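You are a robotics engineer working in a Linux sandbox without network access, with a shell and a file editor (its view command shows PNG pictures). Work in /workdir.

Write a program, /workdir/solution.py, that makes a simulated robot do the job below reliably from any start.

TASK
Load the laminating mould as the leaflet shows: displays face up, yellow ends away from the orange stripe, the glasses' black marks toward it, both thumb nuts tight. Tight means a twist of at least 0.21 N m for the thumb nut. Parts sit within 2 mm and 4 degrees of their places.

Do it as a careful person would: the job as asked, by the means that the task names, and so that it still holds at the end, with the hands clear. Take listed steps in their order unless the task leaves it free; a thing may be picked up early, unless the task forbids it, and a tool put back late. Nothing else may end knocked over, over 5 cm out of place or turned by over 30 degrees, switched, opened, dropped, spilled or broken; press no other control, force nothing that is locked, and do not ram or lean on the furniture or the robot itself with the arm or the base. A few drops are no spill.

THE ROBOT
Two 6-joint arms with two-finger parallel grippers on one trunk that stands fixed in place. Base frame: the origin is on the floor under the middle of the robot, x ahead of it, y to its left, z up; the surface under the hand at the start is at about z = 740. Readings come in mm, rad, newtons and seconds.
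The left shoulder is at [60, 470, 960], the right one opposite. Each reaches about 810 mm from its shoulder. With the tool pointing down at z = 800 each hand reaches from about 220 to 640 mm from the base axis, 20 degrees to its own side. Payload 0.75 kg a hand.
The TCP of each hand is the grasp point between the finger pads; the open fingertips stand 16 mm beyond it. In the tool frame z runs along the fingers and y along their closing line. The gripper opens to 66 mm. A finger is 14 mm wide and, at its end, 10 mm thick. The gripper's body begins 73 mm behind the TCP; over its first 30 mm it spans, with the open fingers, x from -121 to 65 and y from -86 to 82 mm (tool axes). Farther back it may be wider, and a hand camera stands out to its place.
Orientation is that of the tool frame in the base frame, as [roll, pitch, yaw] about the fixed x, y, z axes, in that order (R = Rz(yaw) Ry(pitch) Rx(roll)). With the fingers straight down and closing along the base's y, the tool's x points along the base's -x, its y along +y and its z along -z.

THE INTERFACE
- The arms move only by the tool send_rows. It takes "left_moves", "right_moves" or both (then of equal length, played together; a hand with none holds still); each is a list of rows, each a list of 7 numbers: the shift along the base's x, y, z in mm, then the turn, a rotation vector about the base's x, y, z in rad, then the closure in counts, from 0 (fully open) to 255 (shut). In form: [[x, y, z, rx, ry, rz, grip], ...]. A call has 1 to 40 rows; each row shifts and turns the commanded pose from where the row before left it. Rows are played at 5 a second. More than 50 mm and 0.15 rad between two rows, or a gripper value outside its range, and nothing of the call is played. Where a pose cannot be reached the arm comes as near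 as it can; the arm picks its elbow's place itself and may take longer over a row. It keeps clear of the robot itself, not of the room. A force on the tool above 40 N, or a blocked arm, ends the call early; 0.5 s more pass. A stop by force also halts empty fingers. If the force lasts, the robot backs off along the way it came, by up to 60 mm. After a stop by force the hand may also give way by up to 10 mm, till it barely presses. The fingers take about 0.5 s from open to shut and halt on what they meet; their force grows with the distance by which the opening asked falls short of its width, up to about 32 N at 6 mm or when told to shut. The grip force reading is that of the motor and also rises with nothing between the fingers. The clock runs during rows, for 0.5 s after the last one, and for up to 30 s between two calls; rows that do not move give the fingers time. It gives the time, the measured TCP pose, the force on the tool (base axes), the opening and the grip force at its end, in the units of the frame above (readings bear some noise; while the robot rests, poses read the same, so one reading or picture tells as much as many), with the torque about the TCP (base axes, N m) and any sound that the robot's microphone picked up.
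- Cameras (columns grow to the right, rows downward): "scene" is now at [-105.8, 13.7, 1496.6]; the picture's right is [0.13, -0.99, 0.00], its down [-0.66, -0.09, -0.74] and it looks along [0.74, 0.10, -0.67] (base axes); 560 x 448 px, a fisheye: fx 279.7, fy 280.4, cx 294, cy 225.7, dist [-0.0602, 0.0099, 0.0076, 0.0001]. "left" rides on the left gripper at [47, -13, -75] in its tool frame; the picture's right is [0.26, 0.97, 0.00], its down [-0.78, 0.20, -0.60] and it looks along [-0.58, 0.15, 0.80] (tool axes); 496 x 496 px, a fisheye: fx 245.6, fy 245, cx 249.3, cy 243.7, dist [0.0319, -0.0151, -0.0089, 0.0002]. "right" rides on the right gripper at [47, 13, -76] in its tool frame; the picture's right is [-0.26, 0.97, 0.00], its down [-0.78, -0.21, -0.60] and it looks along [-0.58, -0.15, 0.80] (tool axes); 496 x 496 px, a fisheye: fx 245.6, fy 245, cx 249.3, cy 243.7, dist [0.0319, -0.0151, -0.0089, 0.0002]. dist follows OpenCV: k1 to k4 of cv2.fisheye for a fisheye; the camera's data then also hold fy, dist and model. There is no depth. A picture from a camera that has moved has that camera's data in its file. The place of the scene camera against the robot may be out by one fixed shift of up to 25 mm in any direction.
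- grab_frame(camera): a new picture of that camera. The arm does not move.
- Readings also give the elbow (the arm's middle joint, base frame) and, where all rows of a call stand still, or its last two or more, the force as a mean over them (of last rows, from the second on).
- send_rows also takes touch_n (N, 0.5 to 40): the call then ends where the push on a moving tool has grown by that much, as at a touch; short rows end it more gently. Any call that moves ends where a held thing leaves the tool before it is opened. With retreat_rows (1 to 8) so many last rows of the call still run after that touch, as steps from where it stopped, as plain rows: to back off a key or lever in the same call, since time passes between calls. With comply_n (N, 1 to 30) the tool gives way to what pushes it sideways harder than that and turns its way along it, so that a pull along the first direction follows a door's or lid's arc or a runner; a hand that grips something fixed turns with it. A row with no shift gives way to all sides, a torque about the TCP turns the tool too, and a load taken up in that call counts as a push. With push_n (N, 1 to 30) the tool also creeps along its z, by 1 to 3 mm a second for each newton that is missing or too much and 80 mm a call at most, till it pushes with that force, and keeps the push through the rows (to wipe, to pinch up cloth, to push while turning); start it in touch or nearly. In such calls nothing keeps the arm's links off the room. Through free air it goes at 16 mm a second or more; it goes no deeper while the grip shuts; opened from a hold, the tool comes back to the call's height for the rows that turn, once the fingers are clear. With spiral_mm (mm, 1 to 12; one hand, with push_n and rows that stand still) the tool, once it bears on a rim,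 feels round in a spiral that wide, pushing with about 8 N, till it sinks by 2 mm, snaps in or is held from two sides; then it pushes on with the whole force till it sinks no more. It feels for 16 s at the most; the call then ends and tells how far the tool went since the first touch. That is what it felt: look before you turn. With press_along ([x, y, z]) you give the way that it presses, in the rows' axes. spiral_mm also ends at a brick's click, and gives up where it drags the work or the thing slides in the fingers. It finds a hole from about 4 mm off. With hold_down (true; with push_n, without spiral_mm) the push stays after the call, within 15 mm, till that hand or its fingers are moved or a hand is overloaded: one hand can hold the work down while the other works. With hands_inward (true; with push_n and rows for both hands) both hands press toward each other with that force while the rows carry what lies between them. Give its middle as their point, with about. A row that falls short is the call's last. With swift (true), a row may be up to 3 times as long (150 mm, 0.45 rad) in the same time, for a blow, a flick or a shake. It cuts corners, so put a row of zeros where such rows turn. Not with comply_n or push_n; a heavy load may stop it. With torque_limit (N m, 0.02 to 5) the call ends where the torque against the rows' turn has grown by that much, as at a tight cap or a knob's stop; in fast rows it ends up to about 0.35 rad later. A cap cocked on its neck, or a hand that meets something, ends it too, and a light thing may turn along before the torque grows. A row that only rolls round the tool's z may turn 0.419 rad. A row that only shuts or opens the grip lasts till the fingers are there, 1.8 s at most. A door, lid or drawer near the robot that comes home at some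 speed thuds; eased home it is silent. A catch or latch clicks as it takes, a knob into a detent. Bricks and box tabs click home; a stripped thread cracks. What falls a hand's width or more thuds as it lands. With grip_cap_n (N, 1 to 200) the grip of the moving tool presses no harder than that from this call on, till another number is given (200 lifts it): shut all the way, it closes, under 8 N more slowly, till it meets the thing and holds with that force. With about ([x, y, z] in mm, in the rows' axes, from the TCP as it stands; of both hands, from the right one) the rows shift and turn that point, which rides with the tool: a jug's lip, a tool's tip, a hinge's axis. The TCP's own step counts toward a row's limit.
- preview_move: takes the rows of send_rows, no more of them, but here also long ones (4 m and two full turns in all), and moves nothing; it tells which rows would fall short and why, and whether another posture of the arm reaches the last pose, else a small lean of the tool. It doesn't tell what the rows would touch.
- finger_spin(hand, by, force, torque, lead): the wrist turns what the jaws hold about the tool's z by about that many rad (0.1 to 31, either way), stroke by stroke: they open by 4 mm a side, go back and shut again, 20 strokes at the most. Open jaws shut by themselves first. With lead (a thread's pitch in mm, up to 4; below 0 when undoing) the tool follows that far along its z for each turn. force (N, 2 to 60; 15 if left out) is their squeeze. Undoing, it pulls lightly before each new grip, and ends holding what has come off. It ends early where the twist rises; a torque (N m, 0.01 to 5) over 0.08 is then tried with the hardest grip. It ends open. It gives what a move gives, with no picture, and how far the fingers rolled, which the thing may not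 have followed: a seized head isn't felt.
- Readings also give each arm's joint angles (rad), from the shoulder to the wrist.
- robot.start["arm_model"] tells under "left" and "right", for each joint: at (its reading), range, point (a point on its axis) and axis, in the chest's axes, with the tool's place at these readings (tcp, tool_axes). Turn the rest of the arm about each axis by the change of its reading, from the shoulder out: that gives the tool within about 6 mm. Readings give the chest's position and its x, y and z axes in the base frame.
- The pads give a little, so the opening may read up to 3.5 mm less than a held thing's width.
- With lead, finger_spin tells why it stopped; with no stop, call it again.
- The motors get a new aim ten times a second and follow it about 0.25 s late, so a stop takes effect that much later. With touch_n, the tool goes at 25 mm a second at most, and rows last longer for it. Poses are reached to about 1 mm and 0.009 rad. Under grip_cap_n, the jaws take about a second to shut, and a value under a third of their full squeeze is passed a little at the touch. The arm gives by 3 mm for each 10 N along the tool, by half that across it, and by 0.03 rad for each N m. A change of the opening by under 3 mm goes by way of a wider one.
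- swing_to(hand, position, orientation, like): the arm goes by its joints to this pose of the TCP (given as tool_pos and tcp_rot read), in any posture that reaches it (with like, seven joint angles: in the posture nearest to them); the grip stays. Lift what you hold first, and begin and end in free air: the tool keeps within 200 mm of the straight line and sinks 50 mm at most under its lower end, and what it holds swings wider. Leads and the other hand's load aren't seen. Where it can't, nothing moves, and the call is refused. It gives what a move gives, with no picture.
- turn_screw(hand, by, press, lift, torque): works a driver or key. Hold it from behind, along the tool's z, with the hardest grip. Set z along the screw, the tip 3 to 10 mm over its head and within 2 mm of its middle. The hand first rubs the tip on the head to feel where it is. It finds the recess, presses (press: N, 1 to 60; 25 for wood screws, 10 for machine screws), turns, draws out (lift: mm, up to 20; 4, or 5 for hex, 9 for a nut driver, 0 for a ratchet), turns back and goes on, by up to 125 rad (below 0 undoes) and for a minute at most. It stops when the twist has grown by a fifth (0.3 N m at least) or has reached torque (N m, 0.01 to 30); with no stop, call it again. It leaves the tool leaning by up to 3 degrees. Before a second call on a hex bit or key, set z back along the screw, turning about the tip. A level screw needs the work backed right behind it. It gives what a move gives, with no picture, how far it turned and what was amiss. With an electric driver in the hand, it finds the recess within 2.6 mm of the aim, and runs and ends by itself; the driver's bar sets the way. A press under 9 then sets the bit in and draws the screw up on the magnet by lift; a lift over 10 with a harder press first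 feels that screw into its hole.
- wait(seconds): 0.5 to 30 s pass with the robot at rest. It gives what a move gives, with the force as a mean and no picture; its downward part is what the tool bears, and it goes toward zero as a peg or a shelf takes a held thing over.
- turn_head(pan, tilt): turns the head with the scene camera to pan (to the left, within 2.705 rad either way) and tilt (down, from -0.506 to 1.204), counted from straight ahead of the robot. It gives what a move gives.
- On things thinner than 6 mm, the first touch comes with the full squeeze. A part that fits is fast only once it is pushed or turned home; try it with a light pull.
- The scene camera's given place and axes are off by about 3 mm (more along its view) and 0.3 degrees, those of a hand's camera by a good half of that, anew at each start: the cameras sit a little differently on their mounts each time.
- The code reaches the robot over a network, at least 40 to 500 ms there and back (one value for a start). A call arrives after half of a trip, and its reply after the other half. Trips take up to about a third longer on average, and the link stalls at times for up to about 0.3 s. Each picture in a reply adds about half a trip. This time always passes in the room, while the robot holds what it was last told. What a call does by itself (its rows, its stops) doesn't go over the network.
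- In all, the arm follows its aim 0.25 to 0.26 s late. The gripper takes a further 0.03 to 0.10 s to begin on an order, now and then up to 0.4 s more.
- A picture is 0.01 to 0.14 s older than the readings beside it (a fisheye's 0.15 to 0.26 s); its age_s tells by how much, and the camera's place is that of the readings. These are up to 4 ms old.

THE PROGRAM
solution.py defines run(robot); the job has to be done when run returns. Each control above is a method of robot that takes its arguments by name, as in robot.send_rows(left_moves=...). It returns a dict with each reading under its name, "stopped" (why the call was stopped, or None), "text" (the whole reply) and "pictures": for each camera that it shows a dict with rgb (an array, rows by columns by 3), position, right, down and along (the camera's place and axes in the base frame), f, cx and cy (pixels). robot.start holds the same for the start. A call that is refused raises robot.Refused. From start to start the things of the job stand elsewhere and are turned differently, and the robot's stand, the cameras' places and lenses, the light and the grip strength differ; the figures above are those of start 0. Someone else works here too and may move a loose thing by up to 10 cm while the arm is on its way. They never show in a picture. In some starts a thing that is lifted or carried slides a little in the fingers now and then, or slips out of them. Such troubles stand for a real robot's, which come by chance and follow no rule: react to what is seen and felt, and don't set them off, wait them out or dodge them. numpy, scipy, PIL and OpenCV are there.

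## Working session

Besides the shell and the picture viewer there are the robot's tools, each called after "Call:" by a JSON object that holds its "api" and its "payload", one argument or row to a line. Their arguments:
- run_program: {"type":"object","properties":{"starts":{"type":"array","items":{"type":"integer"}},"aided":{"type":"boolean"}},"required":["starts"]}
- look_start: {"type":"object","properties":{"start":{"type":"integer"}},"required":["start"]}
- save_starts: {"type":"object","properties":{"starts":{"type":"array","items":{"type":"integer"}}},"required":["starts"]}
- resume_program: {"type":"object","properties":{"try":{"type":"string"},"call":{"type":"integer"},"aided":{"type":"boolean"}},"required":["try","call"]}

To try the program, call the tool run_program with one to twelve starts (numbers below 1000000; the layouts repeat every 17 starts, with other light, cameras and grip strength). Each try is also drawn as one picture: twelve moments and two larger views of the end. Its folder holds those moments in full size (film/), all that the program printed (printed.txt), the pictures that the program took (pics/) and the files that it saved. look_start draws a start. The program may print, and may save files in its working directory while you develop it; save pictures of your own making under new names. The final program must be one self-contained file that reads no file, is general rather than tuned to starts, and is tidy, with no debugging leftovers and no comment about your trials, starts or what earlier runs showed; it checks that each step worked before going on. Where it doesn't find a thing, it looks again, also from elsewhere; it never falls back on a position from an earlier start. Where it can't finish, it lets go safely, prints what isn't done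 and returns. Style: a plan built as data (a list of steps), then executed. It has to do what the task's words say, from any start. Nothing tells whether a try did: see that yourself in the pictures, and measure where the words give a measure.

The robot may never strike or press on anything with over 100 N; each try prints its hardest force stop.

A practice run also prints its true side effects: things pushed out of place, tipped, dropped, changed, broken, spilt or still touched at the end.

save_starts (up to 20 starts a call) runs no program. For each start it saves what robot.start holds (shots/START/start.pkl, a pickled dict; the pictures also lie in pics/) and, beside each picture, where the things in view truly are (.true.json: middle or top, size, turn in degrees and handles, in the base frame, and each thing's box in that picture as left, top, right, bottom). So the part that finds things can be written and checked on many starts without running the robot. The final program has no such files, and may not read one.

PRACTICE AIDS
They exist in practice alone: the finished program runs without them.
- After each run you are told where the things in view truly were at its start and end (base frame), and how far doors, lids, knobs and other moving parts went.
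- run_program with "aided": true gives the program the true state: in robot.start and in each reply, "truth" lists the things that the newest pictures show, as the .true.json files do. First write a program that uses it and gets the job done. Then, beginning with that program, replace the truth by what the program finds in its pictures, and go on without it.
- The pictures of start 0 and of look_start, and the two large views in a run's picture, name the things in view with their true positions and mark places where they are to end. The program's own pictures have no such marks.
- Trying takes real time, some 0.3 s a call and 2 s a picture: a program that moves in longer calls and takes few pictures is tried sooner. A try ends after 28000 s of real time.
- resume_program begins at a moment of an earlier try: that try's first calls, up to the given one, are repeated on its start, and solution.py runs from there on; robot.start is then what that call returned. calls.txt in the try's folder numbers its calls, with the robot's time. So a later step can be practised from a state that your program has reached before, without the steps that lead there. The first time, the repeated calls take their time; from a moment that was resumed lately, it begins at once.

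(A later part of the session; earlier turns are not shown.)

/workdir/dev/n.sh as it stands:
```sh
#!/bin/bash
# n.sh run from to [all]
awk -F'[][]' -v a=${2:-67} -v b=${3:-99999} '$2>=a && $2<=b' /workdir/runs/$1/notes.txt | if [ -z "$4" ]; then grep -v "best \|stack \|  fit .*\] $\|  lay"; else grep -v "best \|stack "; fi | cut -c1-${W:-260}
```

```bash
cd /workdir/dev; W=140 ./n.sh 027_start63 93 128 all | head -80
```

```text
[93]   fit end guide share 0.00 sup 0 cost 0.00 [ 0.  0.  0.  0.  0. -0.] BAD
[93]   fit end guide share 0.07 sup 31 cost 19.32 [-33.03   2.62   9.79  -0.67   9.93   3.68] BAD
[95]   fit end guide share 0.00 sup 0 cost 0.12 [ 2.42  0.2  -0.56  1.36  0.64  0.32] BAD
[95]   fit end guide share 0.16 sup 88 cost 40.16 [ -6.29 -55.02 -11.31  24.58  -2.83  -4.23] BAD
[95] TROUBLE the end guide is not where it should be
[97]   fit mould share 0.72 sup 1049 cost 2.14 [-0.07  0.34  0.21 -0.03  0.24  0.04] 
[99]   fit mould share 0.70 sup 1045 cost 1.65 [ 0.85 -0.15  1.7  -0.03  0.14 -0.05] 
[99] on top [0.52 0.17 0.36 0.48 0.38] [ 331.45 -146.5   739.98]
[99]   fit end guide share 0.62 sup 209 cost 0.16 [-0.13  0.25 -0.84 -0.02 -0.01  0.01] 
[99]   fit end guide share 0.62 sup 195 cost 1.57 [ 1.11  1.04 -1.82 -0.07 -0.05  0.09] 
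[105] way up 0:0.60 2:0.36 3:0.58 4:0.40
[105]   fit end guide share 0.62 sup 520 cost 0.05 [ 0.13 -0.36 -0.1  -0.01  0.02 -0.  ] 
[105]   fit end guide share 0.62 sup 523 cost 5.66 [-0.28  0.48 -0.74 -0.26 -0.04 -0.03] 
[105]   fit end guide share 0.72 sup 432 cost 0.46 [ 0.17  0.12 -0.29 -0.03 -0.05  0.08] 
[105] MOVE gui(331,-147,-0.0)R 0.0/0.3 l0.15 p-6,0,9 =(296,77,14)
[107]   fit end guide share 0.67 sup 431 cost 5.30 [ 0.28  0.54 -0.19 -0.28 -0.1  -0.09] 
[107] MOVE gui(331,-147,-0.1)R* 0.0/0.3 l0.15 p-6,0,9 =(296,77,14)
[109]   fit end guide share 0.60 sup 495 cost 6.72 [ 0.13 -0.1  -0.36 -0.39 -0.13 -0.09] 
[110] settled 0.93
[111] down 0 [-1.62 -0.12 -0.51  0.01 -0.33  0.05] [1.5, 1.8, -0.2]
[112] closed 13.20 20.30 [-0.28  0.27 -0.5  -0.1   0.05  0.05]
[114]   fit end guide share 0.49 sup 290 cost 9.88 [-0.93 -0.35  0.25 -1.5   0.75 -0.79] 
[114] in hand 13.20 [-0.91 -0.39  0.19 -1.36  0.75 -0.63] 0.00
[114] MOVE gui(331,-148,27.5)RH 0.0/0.2 l0.14 r0.02 p-6,0,8 =(296,77,14)
[116]   fit end guide share 0.56 sup 332 cost 15.09 [ 0.3  -0.07 -0.18  0.57 -1.83  0.66] 
[116]   fit mould share 0.78 sup 1077 cost 5.83 [ 0.5  -0.46 -0.18 -0.2   0.25  0.07] 
[118] settled 0.76
[120]   fit end guide share 0.59 sup 349 cost 4.51 [ 0.16 -0.34 -0.84 -0.31 -0.11  0.27] 
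[120]   fit mould share 0.72 sup 1165 cost 2.96 [ 0.43 -0.04 -0.1  -0.16  0.19 -0.06] 
[120] lowered 10 [ 1.02  0.22 -0.32 -0.09 -0.23  0.06] 1.06 -0.16 [-0.6, 0.0, 0.8]
[124]   fit end guide share 0.79 sup 449 cost 0.43 [-0.07 -0.28  0.17 -0.89  0.28 -0.  ] 
[124]   fit mould share 0.72 sup 1317 cost 3.76 [0.2  0.12 0.48 0.04 0.26 0.06] 
[124] seat end guide [-0.07 -0.35 -0.15 -0.9   0.24  0.  ] [0.36 0.11]
[124] MOVE gui(413,-298,-0.0)R 0.0/0.3 p0,0,8 =(435,-20,14)
[126]   fit end guide share 0.89 sup 516 cost 5.99 [-0.5  -0.04 -0.38  0.38 -0.05 -0.14] 
[126]   fit thumb nut share 0.85 sup 200 cost 2.14 [ 0.81  0.23 -0.18  0.01 -0.21  0.15] 
[126] MOVE gui(413,-298,-0.0)R* 0.0/0.3 p0,0,8 =(435,-20,14)
[128]   fit end guide share 0.84 sup 631 cost 1.34 [-0.04  0.13 -0.61  0.1  -0.07 -0.15] 
```

```bash
cd /workdir; wc -l src/*; cat src/62_guess*
```

```text
   110 src/10_math.py
   126 src/20_solids.py
   144 src/25_parts.py
   104 src/30_view.py
    43 src/32_fingers.py
   151 src/35_fit.py
    58 src/37_find.py
    71 src/40_linkage.py
   121 src/45_belief.py
   225 src/50_arm.py
   109 src/55_ground.py
   178 src/60_bench.py
   201 src/62_guess.py
    74 src/65_stock.py
   135 src/70_holds.py
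   132 src/72_routes.py
   123 src/74_shoves.py
   335 src/80_handling.py
   180 src/85_job.py
  2620 total

# ---------------------------------------------------------------- telling from several pictures what lies where

def lying(level, mm, degrees):
    """Covariance of a thing that lies at an uncertain place, level on the table or else on other things."""
    z, tilt = (0.2, 0.02) if level else (6, 5)
    return spread([mm, mm, z], [tilt, tilt, degrees])


def askew(kind, A, B):
    """How far (mm) the outline of a thing moves between two poses, whichever way round it lies."""
    d = between(A, B)
    period = kind.turned[1] - kind.turned[0] if kind is not BOARD else 2 * np.pi
    turn = (yaw_of(B) - yaw_of(A) + period / 2) % period - period / 2
    return norm(d[:2]) + abs(turn) * min(kind.shape.radius, 70)


def rivals(kind):
    """The kinds whose edges may be taken for those of this one."""
    return SHEETS if kind in SHEETS else (kind.upright,)


def best_views(views, points):
    worth = np.array([view.worth(points).mean() for view in views])
    return [views[i] for i in np.argsort(-worth)[:4] if worth[i] > 0.3 * worth.max()]


class Guess:
    """A place where a thing may lie, and how well the pictures bear that out."""

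    def __init__(self, kind, T, views, on_top=False):
        self.kind, self.T, self.score, self.on_top = kind, T, 0.0, on_top
        self.level = kind not in SHEETS and T[2, 3] < TABLE + 1
        self.views = best_views(views, apply(T, kind.shape.points[::len(kind.shape.points) // 40]))

    @property
    def margin(self):
        """By how much the score is more than it needs to be."""
        return self.score - self.kind.least - 0.06 * self.on_top

    def weigh(self, bench):
        results = [self.tried(bench, self.T)]
        if 0.35 < results[0][0] < 0.7:
            results += [self.tried(bench, self.T @ move) for move in self.kind.alike]
        self.score, self.T = max(results, key=lambda result: result[0])

    def tried(self, bench, place):
        kind, cov = self.kind, lying(self.level, 5, 5)
        found, expected, ends = 0.0, 0.0, np.zeros(2)
        for view in self.views:
            T = inv(view.camera()[0]) @ place
            noise = sight_noise(T, kind.shape) + spread(0.7, 0.2)
            blockers = [] if self.on_top else bench.blockers(view, T, kind.shape, through=bench.all(*rivals(kind)))
            f = fit(view, kind.shape, T, cov + noise, blockers)
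            if f is None:
                continue
            found, expected = found + f.support, expected + f.length
            if f.share > 0.4 and f.support > 40:
                place = place @ nudge(cov @ np.linalg.solve(cov + noise, between(T, f.T)))
                cov = cov - cov @ np.linalg.solve(np.eye(6) + f.info @ (cov + noise), f.info) @ cov
                ends += marks(view, kind, f.T, blockers) if kind.mark else 0
            elif found < 0.3 * expected > 60:
                break
        return found / (expected + 90) * (0.5 if ends.max() < 0 else 1), place @ HALF_TURN if ends.argmax() else place

    def adopt(self, bench):
        """Adds the thing to those that are known."""
        thing = bench.add(self.kind, flat(*self.T[:2, 3], TABLE, yaw_of(self.T)) if self.level else self.T, lying(self.level, 3, 2))
        if self.on_top:
            for other in overlapping(bench, thing):
                other.under.append(thing)
        else:
            thing.under = overlapping(bench, thing)
        for view in self.views:
            bench.sight(view, thing, 0.4)
        return thing


def guesses(bench, views, kind, low, high):
    """The likeliest places for things of a kind, weighed."""
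    places, found, known = [], [], [thing for thing in bench.things if thing.kind is not REST]
    for score, T in sorted((c for view in views for c in candidates(view, kind, low, high, known)), key=lambda c: -c[0]):
        same = next((place for place in places if askew(kind, place[1], T) < 10), None)
        if same:
            same[0] += 0.3 * max(score - 0.33, 0)
        else:
            places.append([score, T])
    for _, T in sorted(places, key=lambda place: -place[0]):
        if len(found) < 2 * kind.count + 4 + 10 * bool(bench.all(*rivals(kind))) and all(askew(kind, guess.T, T) > (22 if guess.score > 0.5 else 10) for guess in found):
            found.append(Guess(kind, T, views))
            found[-1].weigh(bench)
    return found


def within(sheet, points, margin):
    """Which points lie over or under a sheet, grown by the margin."""
    return (np.abs(apply(inv(sheet.T), points)[:, :2]) < SHEET.max(0) + margin).all(1)


def overlapping(bench, sheet):
    """The other loose sheets that lie on a sheet or under it."""
    others = [other for other in bench.all(*SHEETS) if sheet.kind in SHEETS and other is not sheet and other.carrier is None]
    return [other for other in others if within(other, apply(sheet.T, sheet.shape.points), -0.5).any()]


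def crossing(bench, views, sheet, other):
    """How plainly the edges of a sheet show where they cross another; below 0 if they do not."""
    inside = within(other, apply(sheet.T, sheet.shape.points), -2)
    verdict = 0.0
    for view in best_views(views, apply(sheet.T, sheet.shape.points[inside])) if inside.any() else ():
        T = inv(view.camera()[0]) @ sheet.T
        found = refine(view, sheet.shape, T, T, spread(1.0, 0.3), bench.blockers(view, T, sheet.shape, sheet, [other, *sheet.under]))
        thirds = [b for b in bench.blockers(view, T, sheet.shape, sheet, sheet.under) if norm(b[1] - inv(view.camera()[0]) @ other.T).max() > 1e-6]
        e = Edges(view, sheet.shape, found.T if found else T, thirds)
        if inside[e.index].any():
            contrast = e.find(view, 1.5)[1]
            verdict += ((contrast ** 2 / (contrast ** 2 + 14.0 ** 2) - 0.4) * e.weight)[inside[e.index]].sum()
    return verdict


def stack(bench, views, sheet):
    """Tells for each sheet that overlaps this one which of the two lies on top."""
    for other in overlapping(bench, sheet):
        points = apply(sheet.T, sheet.shape.points)
        higher = apply(inv(other.T), points[within(other, points, 0)])[:, 2].mean() - (sheet.kind.height + other.kind.height) / 2
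        a, b = crossing(bench, views, sheet, other), crossing(bench, views, other, sheet)
        note('stack', sheet.kind.name, sheet.T[:2, 3].round(), other.kind.name, other.T[:2, 3].round(), a, b, higher)
        upper, lower = (sheet, other) if a - b + 4 * higher > 0 else (other, sheet)
        upper.under = [thing for thing in upper.under if thing is not lower]
        lower.under = [thing for thing in lower.under if thing is not upper] + [upper]


def discover(bench, views, kinds, low=LOW, high=HIGH):
    """Adds the things of these kinds that the pictures show and that are not yet known, the clearest first."""
    def wanted(kind):
        return len(bench.all(kind.upright)) < kind.count

    open_guesses = [guess for kind in kinds if wanted(kind) for guess in guesses(bench, views, kind, low, high)]
    added = []
    while open_guesses:
        best = max(open_guesses, key=lambda guess: (guess.margin > -bench.lenience, guess.score))
        note('best', best.kind.name, best.kind.upright.stances.index(best.kind), best.score, best.T[:3, 3], np.array([g.score for g in open_guesses if g.kind is best.kind]))
        if best.margin <= -bench.lenience:
            break
        added.append(best.adopt(bench))
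        stack(bench, views, added[-1])
        open_guesses = [guess for guess in open_guesses if guess is not best and wanted(guess.kind)]
        for guess in open_guesses:
            if norm(guess.T[:2, 3] - best.T[:2, 3]) < guess.kind.shape.radius + best.kind.shape.radius:
                guess.weigh(bench)
    return added + discover(bench, views, kinds, low, high) if added else []


def guesses_on_top(bench, views, kind, low, high):
    """The likeliest places for a thing that lies on top of whatever is there, be it the mould; weighed."""
    ground, under, found = bench.ground(), skin(kind.shape), []
    offered = [c for floor in TABLE + np.array([0, 18, 38]) for view in views for c in candidates(view, kind, low, high, floor=floor)]

    def new(T, others):
        return all(askew(kind, other.T, T) > 10 or abs(other.T[2, 3] - T[2, 3]) > 20 for other in others)

    def rests(T):
        points = apply(T, under)
        return (ground.height(points) > points[:, 2] + 6).mean() < 0.2 and ground.over(T, under, 3) < 6

    for _, T in sorted(offered, key=lambda c: -c[0]):
        rise = (ground.height(apply(T, under)) - under[:, 2]).max() - T[2, 3]
        if len(found) < (6 if kind.tipped else 20) and abs(rise) < 11 + 10 * kind.big and new(T, bench.all(kind.upright) + found):
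            T = ground.resting(T, 25) if kind in SHEETS else ground.resting(T, 60, face=under) if kind.big else shift(z=rise) @ T
            found.append(Guess(kind, T, views, on_top=True))
            found[-1].weigh(bench)
    return [guess for guess in found if new(guess.T, bench.all(kind.upright)) and (kind in SHEETS or rests(guess.T))]


def look_closer(bench, guesses):
    """Weighs the guesses about a thing that may have tipped over by close pictures, and gives the best one."""
    thing, views, earlier, twins = guesses[0].adopt(bench), [], [], (NUT, NUT_ON_HEAD)
    arm = bench.arm_for(thing)
    try:
        for _ in range(3):
            views.append(bench.view_of(arm, apply(thing.T, thing.shape.corners), 120, 170, earlier))
            earlier.append(arm.q)
    finally:
        bench.forget(thing)
    guesses = [Guess(kind, guess.T, views, on_top=True) for guess in guesses for kind in (twins if guess.kind in twins else [guess.kind])]
    for guess in guesses:
        guess.weigh(bench)
    note('way up', *['%d:%.2f' % (k, max(g.score for g in guesses if g.kind is s)) for k, s in enumerate(thing.kind.upright.stances) if s in [g.kind for g in guesses]])
    return max(guesses, key=lambda guess: guess.margin)


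def discover_on_top(bench, views, kind, low, high):
    """Adds a missing thing, upright or tipped over, wherever it has fallen. Tells whether the pictures show one."""
    found = sorted((guess for stance in kind.stances for guess in guesses_on_top(bench, views, stance, low, high)), key=lambda guess: -guess.score)
    note('on top', np.array([max([g.score for g in found if g.kind is k], default=0) for k in kind.stances]), found and found[0].T[:3, 3])
    if not found or found[0].margin <= -bench.lenience:
        return False
    best = found[0]
    if kind in (NUT, GUIDE):
        best = look_closer(bench, [guess for guess in found if norm(guess.T[:2, 3] - best.T[:2, 3]) < 25 and guess.score > best.score - 0.3])
    return bool(best.margin > -bench.lenience and best.adopt(bench))
```

```bash
cd /workdir; cat src/25_parts*; cat src/35_fit* src/37_find*
```

```text
# ---------------------------------------------------------------- the parts (mm; z = 0 is the underside)

# The mould's x runs along its long side, its y toward the orange stripe.
DECK, BED, BAY, PIN_Y, STUD_X = 14.0, 24.0, 48.0, 70.35, 104.0
THREAD, HOME, PITCH = 49.0, 41.0, 1.25      # the heights at which a nut's thread takes and at which it is home
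RIB = 88.5                                  # from one rib of the sheet rest to the next


def bore(x, radius, height, sides=16):
    """The two mouths of a hole that goes right through."""
    return drawn(disc(x, 0, radius, sides), height, DARK) + moved(drawn(disc(x, 0, radius, sides), 0, DARK), pose(turns(0, np.pi)))


def mould_shape():
    solids = [Solid(rect(-119, 119, -84.2, 84.2), 3.3, DECK, cue=BLUE)]
    for side in (-1, 1):
        x = side * BAY
        solids.append(Solid(rect(x - 24.9, x + 24.9, -55.9, 55.9), DECK, BED))
        solids.append(Solid(disc(side * STUD_X, 0, 3.95), DECK, 52.5, edges="rim side foot"))
        for pin in itertools.product((x - 22, x + 22), (-PIN_Y, PIN_Y)):
            solids.append(Solid(disc(*pin, 2.95, 12), DECK, 22.5, edges="side foot"))
            solids.append(Solid(disc(*pin, 2.95, 12), 22.5, 26.5, disc(*pin, 1.2, 12), edges="side rim"))
    return Shape(solids, drawn(rect(-119, 119, 79, 84.2), DECK, YELLOW, [0]))


def guide_shape():
    """The origin lies between the two holes; the arms point along y."""
    solids = [Solid(rect(-37, 37, -7, 7.2), 0, 18.6, cue=LIGHT),
              Solid(rect(-29.4, 29.4, 2.8, 7.2), 18.6, 21.6, rect(-29.4, 29.4, 2.8, 3.55), "rim")]
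    for side in (-1, 1):
        arm, ridge = (rect(*sorted((side * inner, side * 37)), 7.2, 21.1) for inner in (29.4, 31.8))
        solids += [Solid(arm, 0, 18.6, cue=LIGHT), Solid(arm, 18.6, 21.7, ridge, "rim", LIGHT)]
    return Shape(solids, bore(-22, 3.43, 18.6) + bore(22, 3.43, 18.6), step=1.5)


def plate_shape():
    solids = [Solid(rect(-118, 118, -62, 62), 5, 10, cue=BLUE, edges="top side"),
              Solid(rounded(9.6, 31.4, 2, 2), 10, 37.3, edges="rim foot", cue=DARK)]
    solids += [Solid(rect(x - 27, x + 27, -54, 54), 0, 5, edges="") for x in (-BAY, BAY)]
    return Shape(solids, drawn(disc(-STUD_X, 0, 4.84), 10) + drawn(disc(STUD_X, 0, 4.84), 10))


def nut_shape():
    solids = [Solid(disc(0, 0, 14.88, 12), 4.7, 16, cue=YELLOW), Solid(disc(0, 0, 8, 12), 0, 4.7, edges="side foot")]
    return Shape(solids, bore(0, 4.5, 16, 12), step=1.5)


def rest_shape():
    ribs = [Solid(rect(x - 16.5, x + 16.5, -45, 45), 3.5, 11) for x in RIB * (np.arange(6) - 2.5)]
    return Shape([Solid(rect(-258, 258, -55, 55), 0, 3.5, cue=BLUE, edges="top")] + ribs, step=3.0)


def pad_shape():
    return Shape([Solid(SHEET, 0, 4, edges="rim foot", cue=RED)], step=1.5)


def display_shape():
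    """The yellow end lies toward -y."""
    marks = drawn(rounded(28, 62.3, 5.3), 2, DARK) + drawn(rect(-15.3, 15.3, -62.4, -54.8), 2, YELLOW)
    return Shape([Solid(SHEET, 0, 2, edges="")], marks + drawn(disc(0, 55.5, 2.1, 8), 2, LIGHT), step=1.5)


def glass_shape():
    """The black mark lies toward +y."""
    marks = drawn(rect(-25.6, 25.6, -50.3, 50.5), 1, DARK) + drawn(rect(-6.7, 6.7, 55.6, 58), 1, DARK)
    return Shape([Solid(SHEET, 0, 1, edges="rim", cue=LIGHT)], marks, step=1.5)


def board_shape():
    """A leaflet board. Its foot runs along x and it leans back toward y."""
    foot = rect(-211, 211, 0, 2)
    return Shape([Solid(foot, 2, 265, foot + [0, 147], edges="top side")], drawn(foot, 2, LIGHT, [0]), step=5.0)


def swatch(x, y, z, cue, contrast, beside):
    """A mark that tells one end from the other: points on it, points beside it, and how they differ."""
    on = np.array([[u, y, z] for u in x])
    return on, on + beside, MIXES[cue] / contrast


@dataclass(eq=False)
class Kind:
    name: str
    shape: Shape
    count: int
    level: float            # the height of the edges by which it is found
    turned: tuple           # the range of turns in which it has to be sought
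    least: float            # the score from which it is taken to be found
    mark: tuple = None      # what tells one end from the other
    alike: tuple = ()       # the moves after which it looks much the same

    def __post_init__(self):
        self.upright = self.righted = self
        self.stance, self.stances = np.eye(4), [self]

    def tip_over(self, axis, angle, righted, least, turned=(0, 2 * np.pi), cant=0.0):
        """The kind as it lies when it has tipped over; a quarter turn in the fingers makes it the kind righted."""
        def lying(R):
            return shift(*-(R @ self.shape.centre)[:2], -(self.shape.corners @ R[2]).min()) @ pose(R)

        shape = self.shape.moved(lying(turns(axis, angle + cant)))
        kind = Kind(self.name, shape, self.count, 0.8 * shape.corners[:, 2].max(), turned, least)
        kind.upright, kind.righted, kind.stance = self, righted, lying(turns(axis, angle))
        self.stances.append(kind)
        return kind

    @property
    def tipped(self):
        return self is not self.upright

    @property
    def height(self):
        return self.shape.corners[:, 2].max()

    @property
    def big(self):
        return self.shape.radius > 100

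    def tracked(self):
        """The shape by which a thing is followed once it is found. A white one may be darker than what is behind it."""
        shape = copy.copy(self.shape)
        shape.cue = np.where((shape.cue == LIGHT) & (self.upright is GUIDE), ANY, shape.cue)
        return shape


SHEET, ANY_WAY, EITHER_WAY, HALF_TURN = rounded(29, 63, 6.4), (0, 2 * np.pi), (0, np.pi), flat(0, 0, 0, np.pi)
BOARD = Kind("leaflet", board_shape(), 2, 2.0, (-1.9, -1.25), 0.5)
REST = Kind("sheet rest", rest_shape(), 1, 7.0, EITHER_WAY, 0.45, alike=(shift(-RIB), shift(RIB)))
MOULD = Kind("mould", mould_shape(), 1, DECK, ANY_WAY, 0.47, swatch(range(-110, 111, 20), 81.6, DECK, RED, 20, (0, -12, 0)))
GUIDE = Kind("end guide", guide_shape(), 4, 18.6, ANY_WAY, 0.46)
PAD = Kind("pad", pad_shape(), 2, 4.0, EITHER_WAY, 0.6)
DISPLAY = Kind("display", display_shape(), 2, 2.0, ANY_WAY, 0.57, swatch(range(-12, 13, 4), -58.6, 2, YELLOW, 60, (0, 9, 0)), (HALF_TURN,))
GLASS = Kind("glass", glass_shape(), 2, 1.0, EITHER_WAY, 0.57, swatch(range(-4, 5, 2), 56.8, 1, DARK, 50, (14, 0, 0)), (HALF_TURN,))
PLATE = Kind("press plate", plate_shape(), 1, 10.0, EITHER_WAY, 0.52)
NUT = Kind("thumb nut", nut_shape(), 2, 16.0, (0, np.pi / 6), 0.42)
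NUT_ON_RIM = NUT.tip_over(1, -np.pi / 2, NUT, 0.44)
NUT_ON_HEAD = NUT.tip_over(1, np.pi, NUT_ON_RIM, 0.35, NUT.turned)
GUIDE_ON_END = GUIDE.tip_over(1, -np.pi / 2, GUIDE, 0.5)
GUIDE_ON_BACK = GUIDE.tip_over(0, np.pi / 2, GUIDE_ON_END, 0.5)
GUIDE_ON_HEAD = GUIDE.tip_over(0, np.pi, GUIDE_ON_END, 0.5, cant=-0.28)
GUIDE_ON_ARMS = GUIDE.tip_over(0, -np.pi / 2, GUIDE_ON_END, 0.5)
SHEETS = (PAD, DISPLAY, GLASS)

# ---------------------------------------------------------------- fitting a shape to a picture

def unhidden(view, points, blockers):
    """Which of the points, given in the camera's frame, the picture shows."""
    keep = view.shows(view.project(points))
    for body, place, margin, beyond in blockers:
        back = inv(place)
        keep[keep] = ~body.hides(back[:3, 3], apply(back, points[keep] * (1 + beyond)), margin)
    return keep


class Edges:
    """The edge samples of a shape as they should appear, for its pose T in the camera's frame."""

    def __init__(self, view, shape, T, blockers=(), most=700):
        eye = inv(T)[:3, 3]
        i = shape.visible(eye)
        points = apply(T, shape.points[i])
        pixels = view.project(points)
        pick = np.flatnonzero(unhidden(view, points, blockers))
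        stride = max(1.0, len(pick) / most)
        pick = pick[(np.arange(int(len(pick) / stride)) * stride).astype(int)]
        self.index = i = i[pick]
        self.pixels, points = pixels[pick], points[pick]
        moved = np.stack([view.project(points + 0.01 * axis) - self.pixels for axis in T[:3, :3].T], 2) / 0.01
        self.flow = np.concatenate([moved, np.cross(shape.points[i][:, None], moved)], 2)
        along = np.einsum("nij,nj->ni", moved, shape.along[i])
        self.weight = np.minimum(norm(along) * shape.length[i] * stride, 8.0)
        self.along = unit(along)
        self.inward = self.along[:, ::-1] * [1, -1]
        outward = np.einsum("nij,nj->ni", moved, shape.outward[i])
        self.inward *= np.where((outward * self.inward).sum(1) > 0, -1, 1)[:, None]
        self.J = np.einsum("ni,nij->nj", self.inward, self.flow)
        sight = eye - shape.points[i]
        outline = (sight * shape.n1[i]).sum(1) * (sight * shape.n2[i]).sum(1) < 0
        self.cue = np.where(outline | shape.marked[i], shape.cue[i], ANY)

    def find(self, view, reach):
        """Offset and contrast of the likeliest edge of the picture across each sample."""
        s = np.arange(-reach - 0.75, reach + 0.76, 0.25)
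        line = self.pixels[:, None] + s[:, None] * self.inward[:, None]
        profile = sum(view.sample(line + k * self.along[:, None]) for k in (-1, 0, 1)) / 3
        step, s = profile[:, 4:] - profile[:, :-4], s[3:-3]
        size = np.where(self.cue[:, None] == ANY, norm(step) / 1.73, np.einsum("nkc,nc->nk", step, MIXES[self.cue]))
        a, b, c = size[:, :-2], size[:, 1:-1], size[:, 2:]
        rank = np.where((b >= a) & (b > c) & (b > 1.5), np.sqrt(np.abs(b)) * np.exp(-(s / reach) ** 2), 0)
        best = np.arange(len(rank)), rank.argmax(1)
        a, b, c = a[best], b[best], c[best]
        offset = s[best[1]] + 0.25 * np.clip(0.5 * (a - c) / np.minimum(a - 2 * b + c, -1e-6), -1, 1)
        return offset, np.where(rank[best] > 0, b, 0)

    def dazzled(self, view):
        """For each sample, from 0 to 1: whether the picture is too bright there to show an edge."""
        line = self.pixels[:, None] + np.array([[-1.5], [0], [1.5]]) * self.inward[:, None]
        return np.clip((view.sample(line).mean(2).min(1) - 236) / 10, 0, 1)


@dataclass
class Fit:
    T: np.ndarray           # pose in the camera's frame
    info: np.ndarray        # inverse covariance that the picture alone gives
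    length: float           # of the edges that should be seen, in pixels
    support: float          # of those that were found
    cost: float             # squared distance from the prior, in standard deviations

    @property
    def share(self):
        return self.support / self.length


def search(view, shape, T, cov, blockers, keep=3):
    """The few poses near T at which the shape's edges lie best on those of the picture."""
    e = Edges(view, shape, T, blockers, most=220)
    if len(e.index) < 8:
        return []
    random = np.random.default_rng(0)
    stiffness = e.J.T @ e.J / len(e.J)
    wander = np.sqrt(np.trace(stiffness @ cov))
    if wander < 1.0:
        return [T]
    prior = np.linalg.inv(cov)
    facing = np.rint(np.arctan2(e.inward[:, 1], e.inward[:, 0]) * 8 / np.pi).astype(int) % 16
    weight = e.weight / e.weight.sum() / 255
    flow = e.flow.astype(np.float32)
    corner = np.maximum(e.pixels.min(0) - 3 * wander - 6, -1).round()
    span = np.minimum(e.pixels.max(0) + 3 * wander + 6, view.clear.shape[::-1]) - corner

    @functools.cache
    def maps(cue, cell):
        return view.edge_maps(cue, corner, (span / cell).astype(int) + 2, cell)

    def score(d, blur):
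        d, cell = d.astype(np.float32), round(blur / 1.3)
        x, y = (np.clip((e.pixels[:, k] - corner[k] + d @ flow[:, k].T) / cell + 0.5, 0, span[k] / cell + 1).astype(int) for k in (0, 1))
        total = -0.004 * ((d @ prior) * d).sum(1)
        for cue in np.unique(e.cue):
            k = e.cue == cue
            total += maps(cue, cell)[facing[k], y[:, k], x[:, k]] @ weight[k]
        return total

    def distinct(d, blur, count):
        d = d[np.argsort(-score(d, blur))[:400]]
        chosen = []
        while len(d) and len(chosen) < count:
            chosen.append(d[0])
            d = d[(((d - d[0]) @ stiffness) * (d - d[0])).sum(1) > (0.6 * blur) ** 2]
        return np.array(chosen)

    blurs = [b for b in (5.0, 2.5, 1.3) if b < max(wander, 1.4)]
    d = random.standard_normal((int(np.clip(300 * wander, 600, 4000)), 6)) @ np.linalg.cholesky(cov).T * 1.2
    d[0] = 0
    for blur, count in zip(blurs, (24, 12, 8)[-len(blurs):]):
        d = distinct(d, blur, count)
        for size in (1.0, 0.7, 0.5, 0.35):
            steps = np.linalg.cholesky(np.linalg.inv(prior + 6 * stiffness / (size * 1.5 * blur) ** 2))
            tries = d[:, None] + random.standard_normal((len(d), 40, 6)) @ steps.T
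            tries[:, 0] = d
            d = tries[np.arange(len(d)), score(tries.reshape(-1, 6), blur).reshape(len(d), -1).argmax(1)]
    return [T @ nudge(x) for x in distinct(d, 1.3, keep)]


def refine(view, shape, T, start, cov, blockers):
    """Draws the pose from start onto the nearest edges; T and cov are the prior."""
    prior, now = np.linalg.inv(cov), start
    for reach in (4.0, 3.0, 2.0, 1.5):
        e = Edges(view, shape, now, blockers)
        if len(e.index) < 8:
            return None
        offset, contrast = e.find(view, reach)
        strength = contrast ** 2 / (contrast ** 2 + 5.0 ** 2)
        trust = e.weight / (3.0 + e.weight.sum() / 150) / 0.3 ** 2
        d, back = np.zeros(6), between(now, T)
        for _ in range(4):
            close = 1 / (1 + ((offset - e.J @ d) / (0.3 * reach)) ** 2)
            w = strength * close * trust
            info = e.J.T @ (e.J * w[:, None])
            d = np.linalg.solve(info + prior, e.J.T @ (w * offset) + prior @ back)
        now = now @ nudge(d)
    found = strength * np.exp(-((offset - e.J @ d) / 1.0) ** 2)
    expected = np.maximum(found, 1 - 0.8 * e.dazzled(view))
    back = between(T, now)
    return Fit(now, info, expected @ e.weight, found @ e.weight, back @ prior @ back)


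def fit(view, shape, T, cov, blockers=()):
    """The best pose of the shape near T, or None where too little of it is in the picture."""
    fits = [refine(view, shape, T, start, cov, blockers) for start in search(view, shape, T, cov, blockers)]
    longest = max((f.length for f in fits if f), default=0)
    return max((f for f in fits if f), key=lambda f: 2 * f.support / (f.length + longest) - 0.003 * f.cost, default=None)


# ---------------------------------------------------------------- finding shapes anywhere on the table

@functools.cache
def stencil(kind):
    """Samples of the edges that a thing shows from above: places, inward directions and cues."""
    shape = kind.shape
    i = shape.visible(np.array([0, 0, 1e4]))
    rising = np.abs(shape.along[i, 2])
    i = i[rising < 0.75] if kind.tipped else i[(rising < 0.1) & (np.abs(shape.points[i, 2] - kind.level) < 4.5)]
    i = i if kind.big else i[shape.cue[i] != ANY]
    run = np.cumsum(shape.length[i])
    i = i[np.searchsorted(run, (np.arange(90) + 0.5) * run[-1] / 90)]
    return shape.points[i, :2], np.arctan2(-shape.outward[i, 1], -shape.outward[i, 0]), shape.cue[i]


def candidates(view, kind, low, high, known=(), floor=TABLE):
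    """The poses between two corners at which a thing may lie in the picture, each with a score.
    Big things are sought in the head's pictures, small ones in those of the hands."""
    points, inward, cues = stencil(kind)
    floor, cell = floor + 8 * (kind in SHEETS), 3.5 if kind.big else 1.5 if kind.shape.radius < 50 else 2.0
    cells = lattice(np.arange(low[0], high[0] + 19, 20), np.arange(low[1], high[1] + 19, 20), (floor,))
    cells = cells[view.worth(cells) > (0 if kind.big else 0.35)]
    if len(cells) < 2 or kind.big != (view.T[2, 3] > TABLE + 550):
        return []
    low, high = cells.min(0)[:2] - 10, cells.max(0)[:2] + 10
    rim = int(norm(points).max() / cell) + 2
    plan = view.from_above(low - rim * cell, high + rim * cell, floor + kind.level, cell)
    window = low - rim * cell, plan.clear.shape, floor + kind.level, cell
    plan.clear[view.shadows(known, *window)] = 0
    under = view.shadows([thing for thing in known if thing.kind in SHEETS and kind in SHEETS], *window) * np.uint8(70)
    maps = {cue: np.maximum(plan.edge_maps(cue, 0, under.shape[::-1]), under) for cue in set(cues)}
    height, width = np.array(plan.clear.shape) - 2 * rim
    best, yaws = np.zeros((height, width), np.uint16), np.zeros((height, width))
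    for yaw in np.arange(*kind.turned, min(2.4 / rim, 0.17)):
        total = np.zeros_like(best)
        cells = np.rint(points @ turns(2, yaw)[:2, :2].T / cell).astype(int) + rim
        for (x, y), k, cue in zip(cells, np.rint((inward + yaw) * 8 / np.pi).astype(int) % 16, cues):
            total += maps[cue][k, y:y + height, x:x + width]
        yaws[total > best] = yaw
        np.maximum(best, total, out=best)
    rows, columns = np.nonzero((best == cv2.dilate(best, np.ones((7, 7), np.uint8))) & (best > 0.15 * 255 * len(points)))
    found = [(best[r, c] / 255 / len(points), flat(*(low + cell * np.array([c, r])), floor, yaws[r, c])) for r, c in zip(rows, columns)]
    return sorted(found, key=lambda f: -f[0])[:kind.count + 3 + 10 * under.any()]


def marks(view, kind, T, blockers=()):
    """For the end where the pose T has the thing's mark and for the other: from 1 if the mark shows there to -1 if not; 0 if hidden."""
    on, beside, mix = kind.mark
    verdicts = np.zeros(2)
    for i, end in enumerate((T, T @ HALF_TURN)):
        a, b = apply(end, on), apply(end, beside)
        keep = unhidden(view, a, blockers) & unhidden(view, b, blockers)
        if keep.sum() >= 3:
            near = np.array([view.project(apply(end, on[keep] + [0, y, 0])) for y in (-1.2, 0, 1.2)])
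            contrast = np.median((view.sample(near) @ mix).max(0) - view.sample(view.project(b[keep])) @ mix)
            verdicts[i] = np.clip(2 * contrast - 1, -1, 1)
    return verdicts
```

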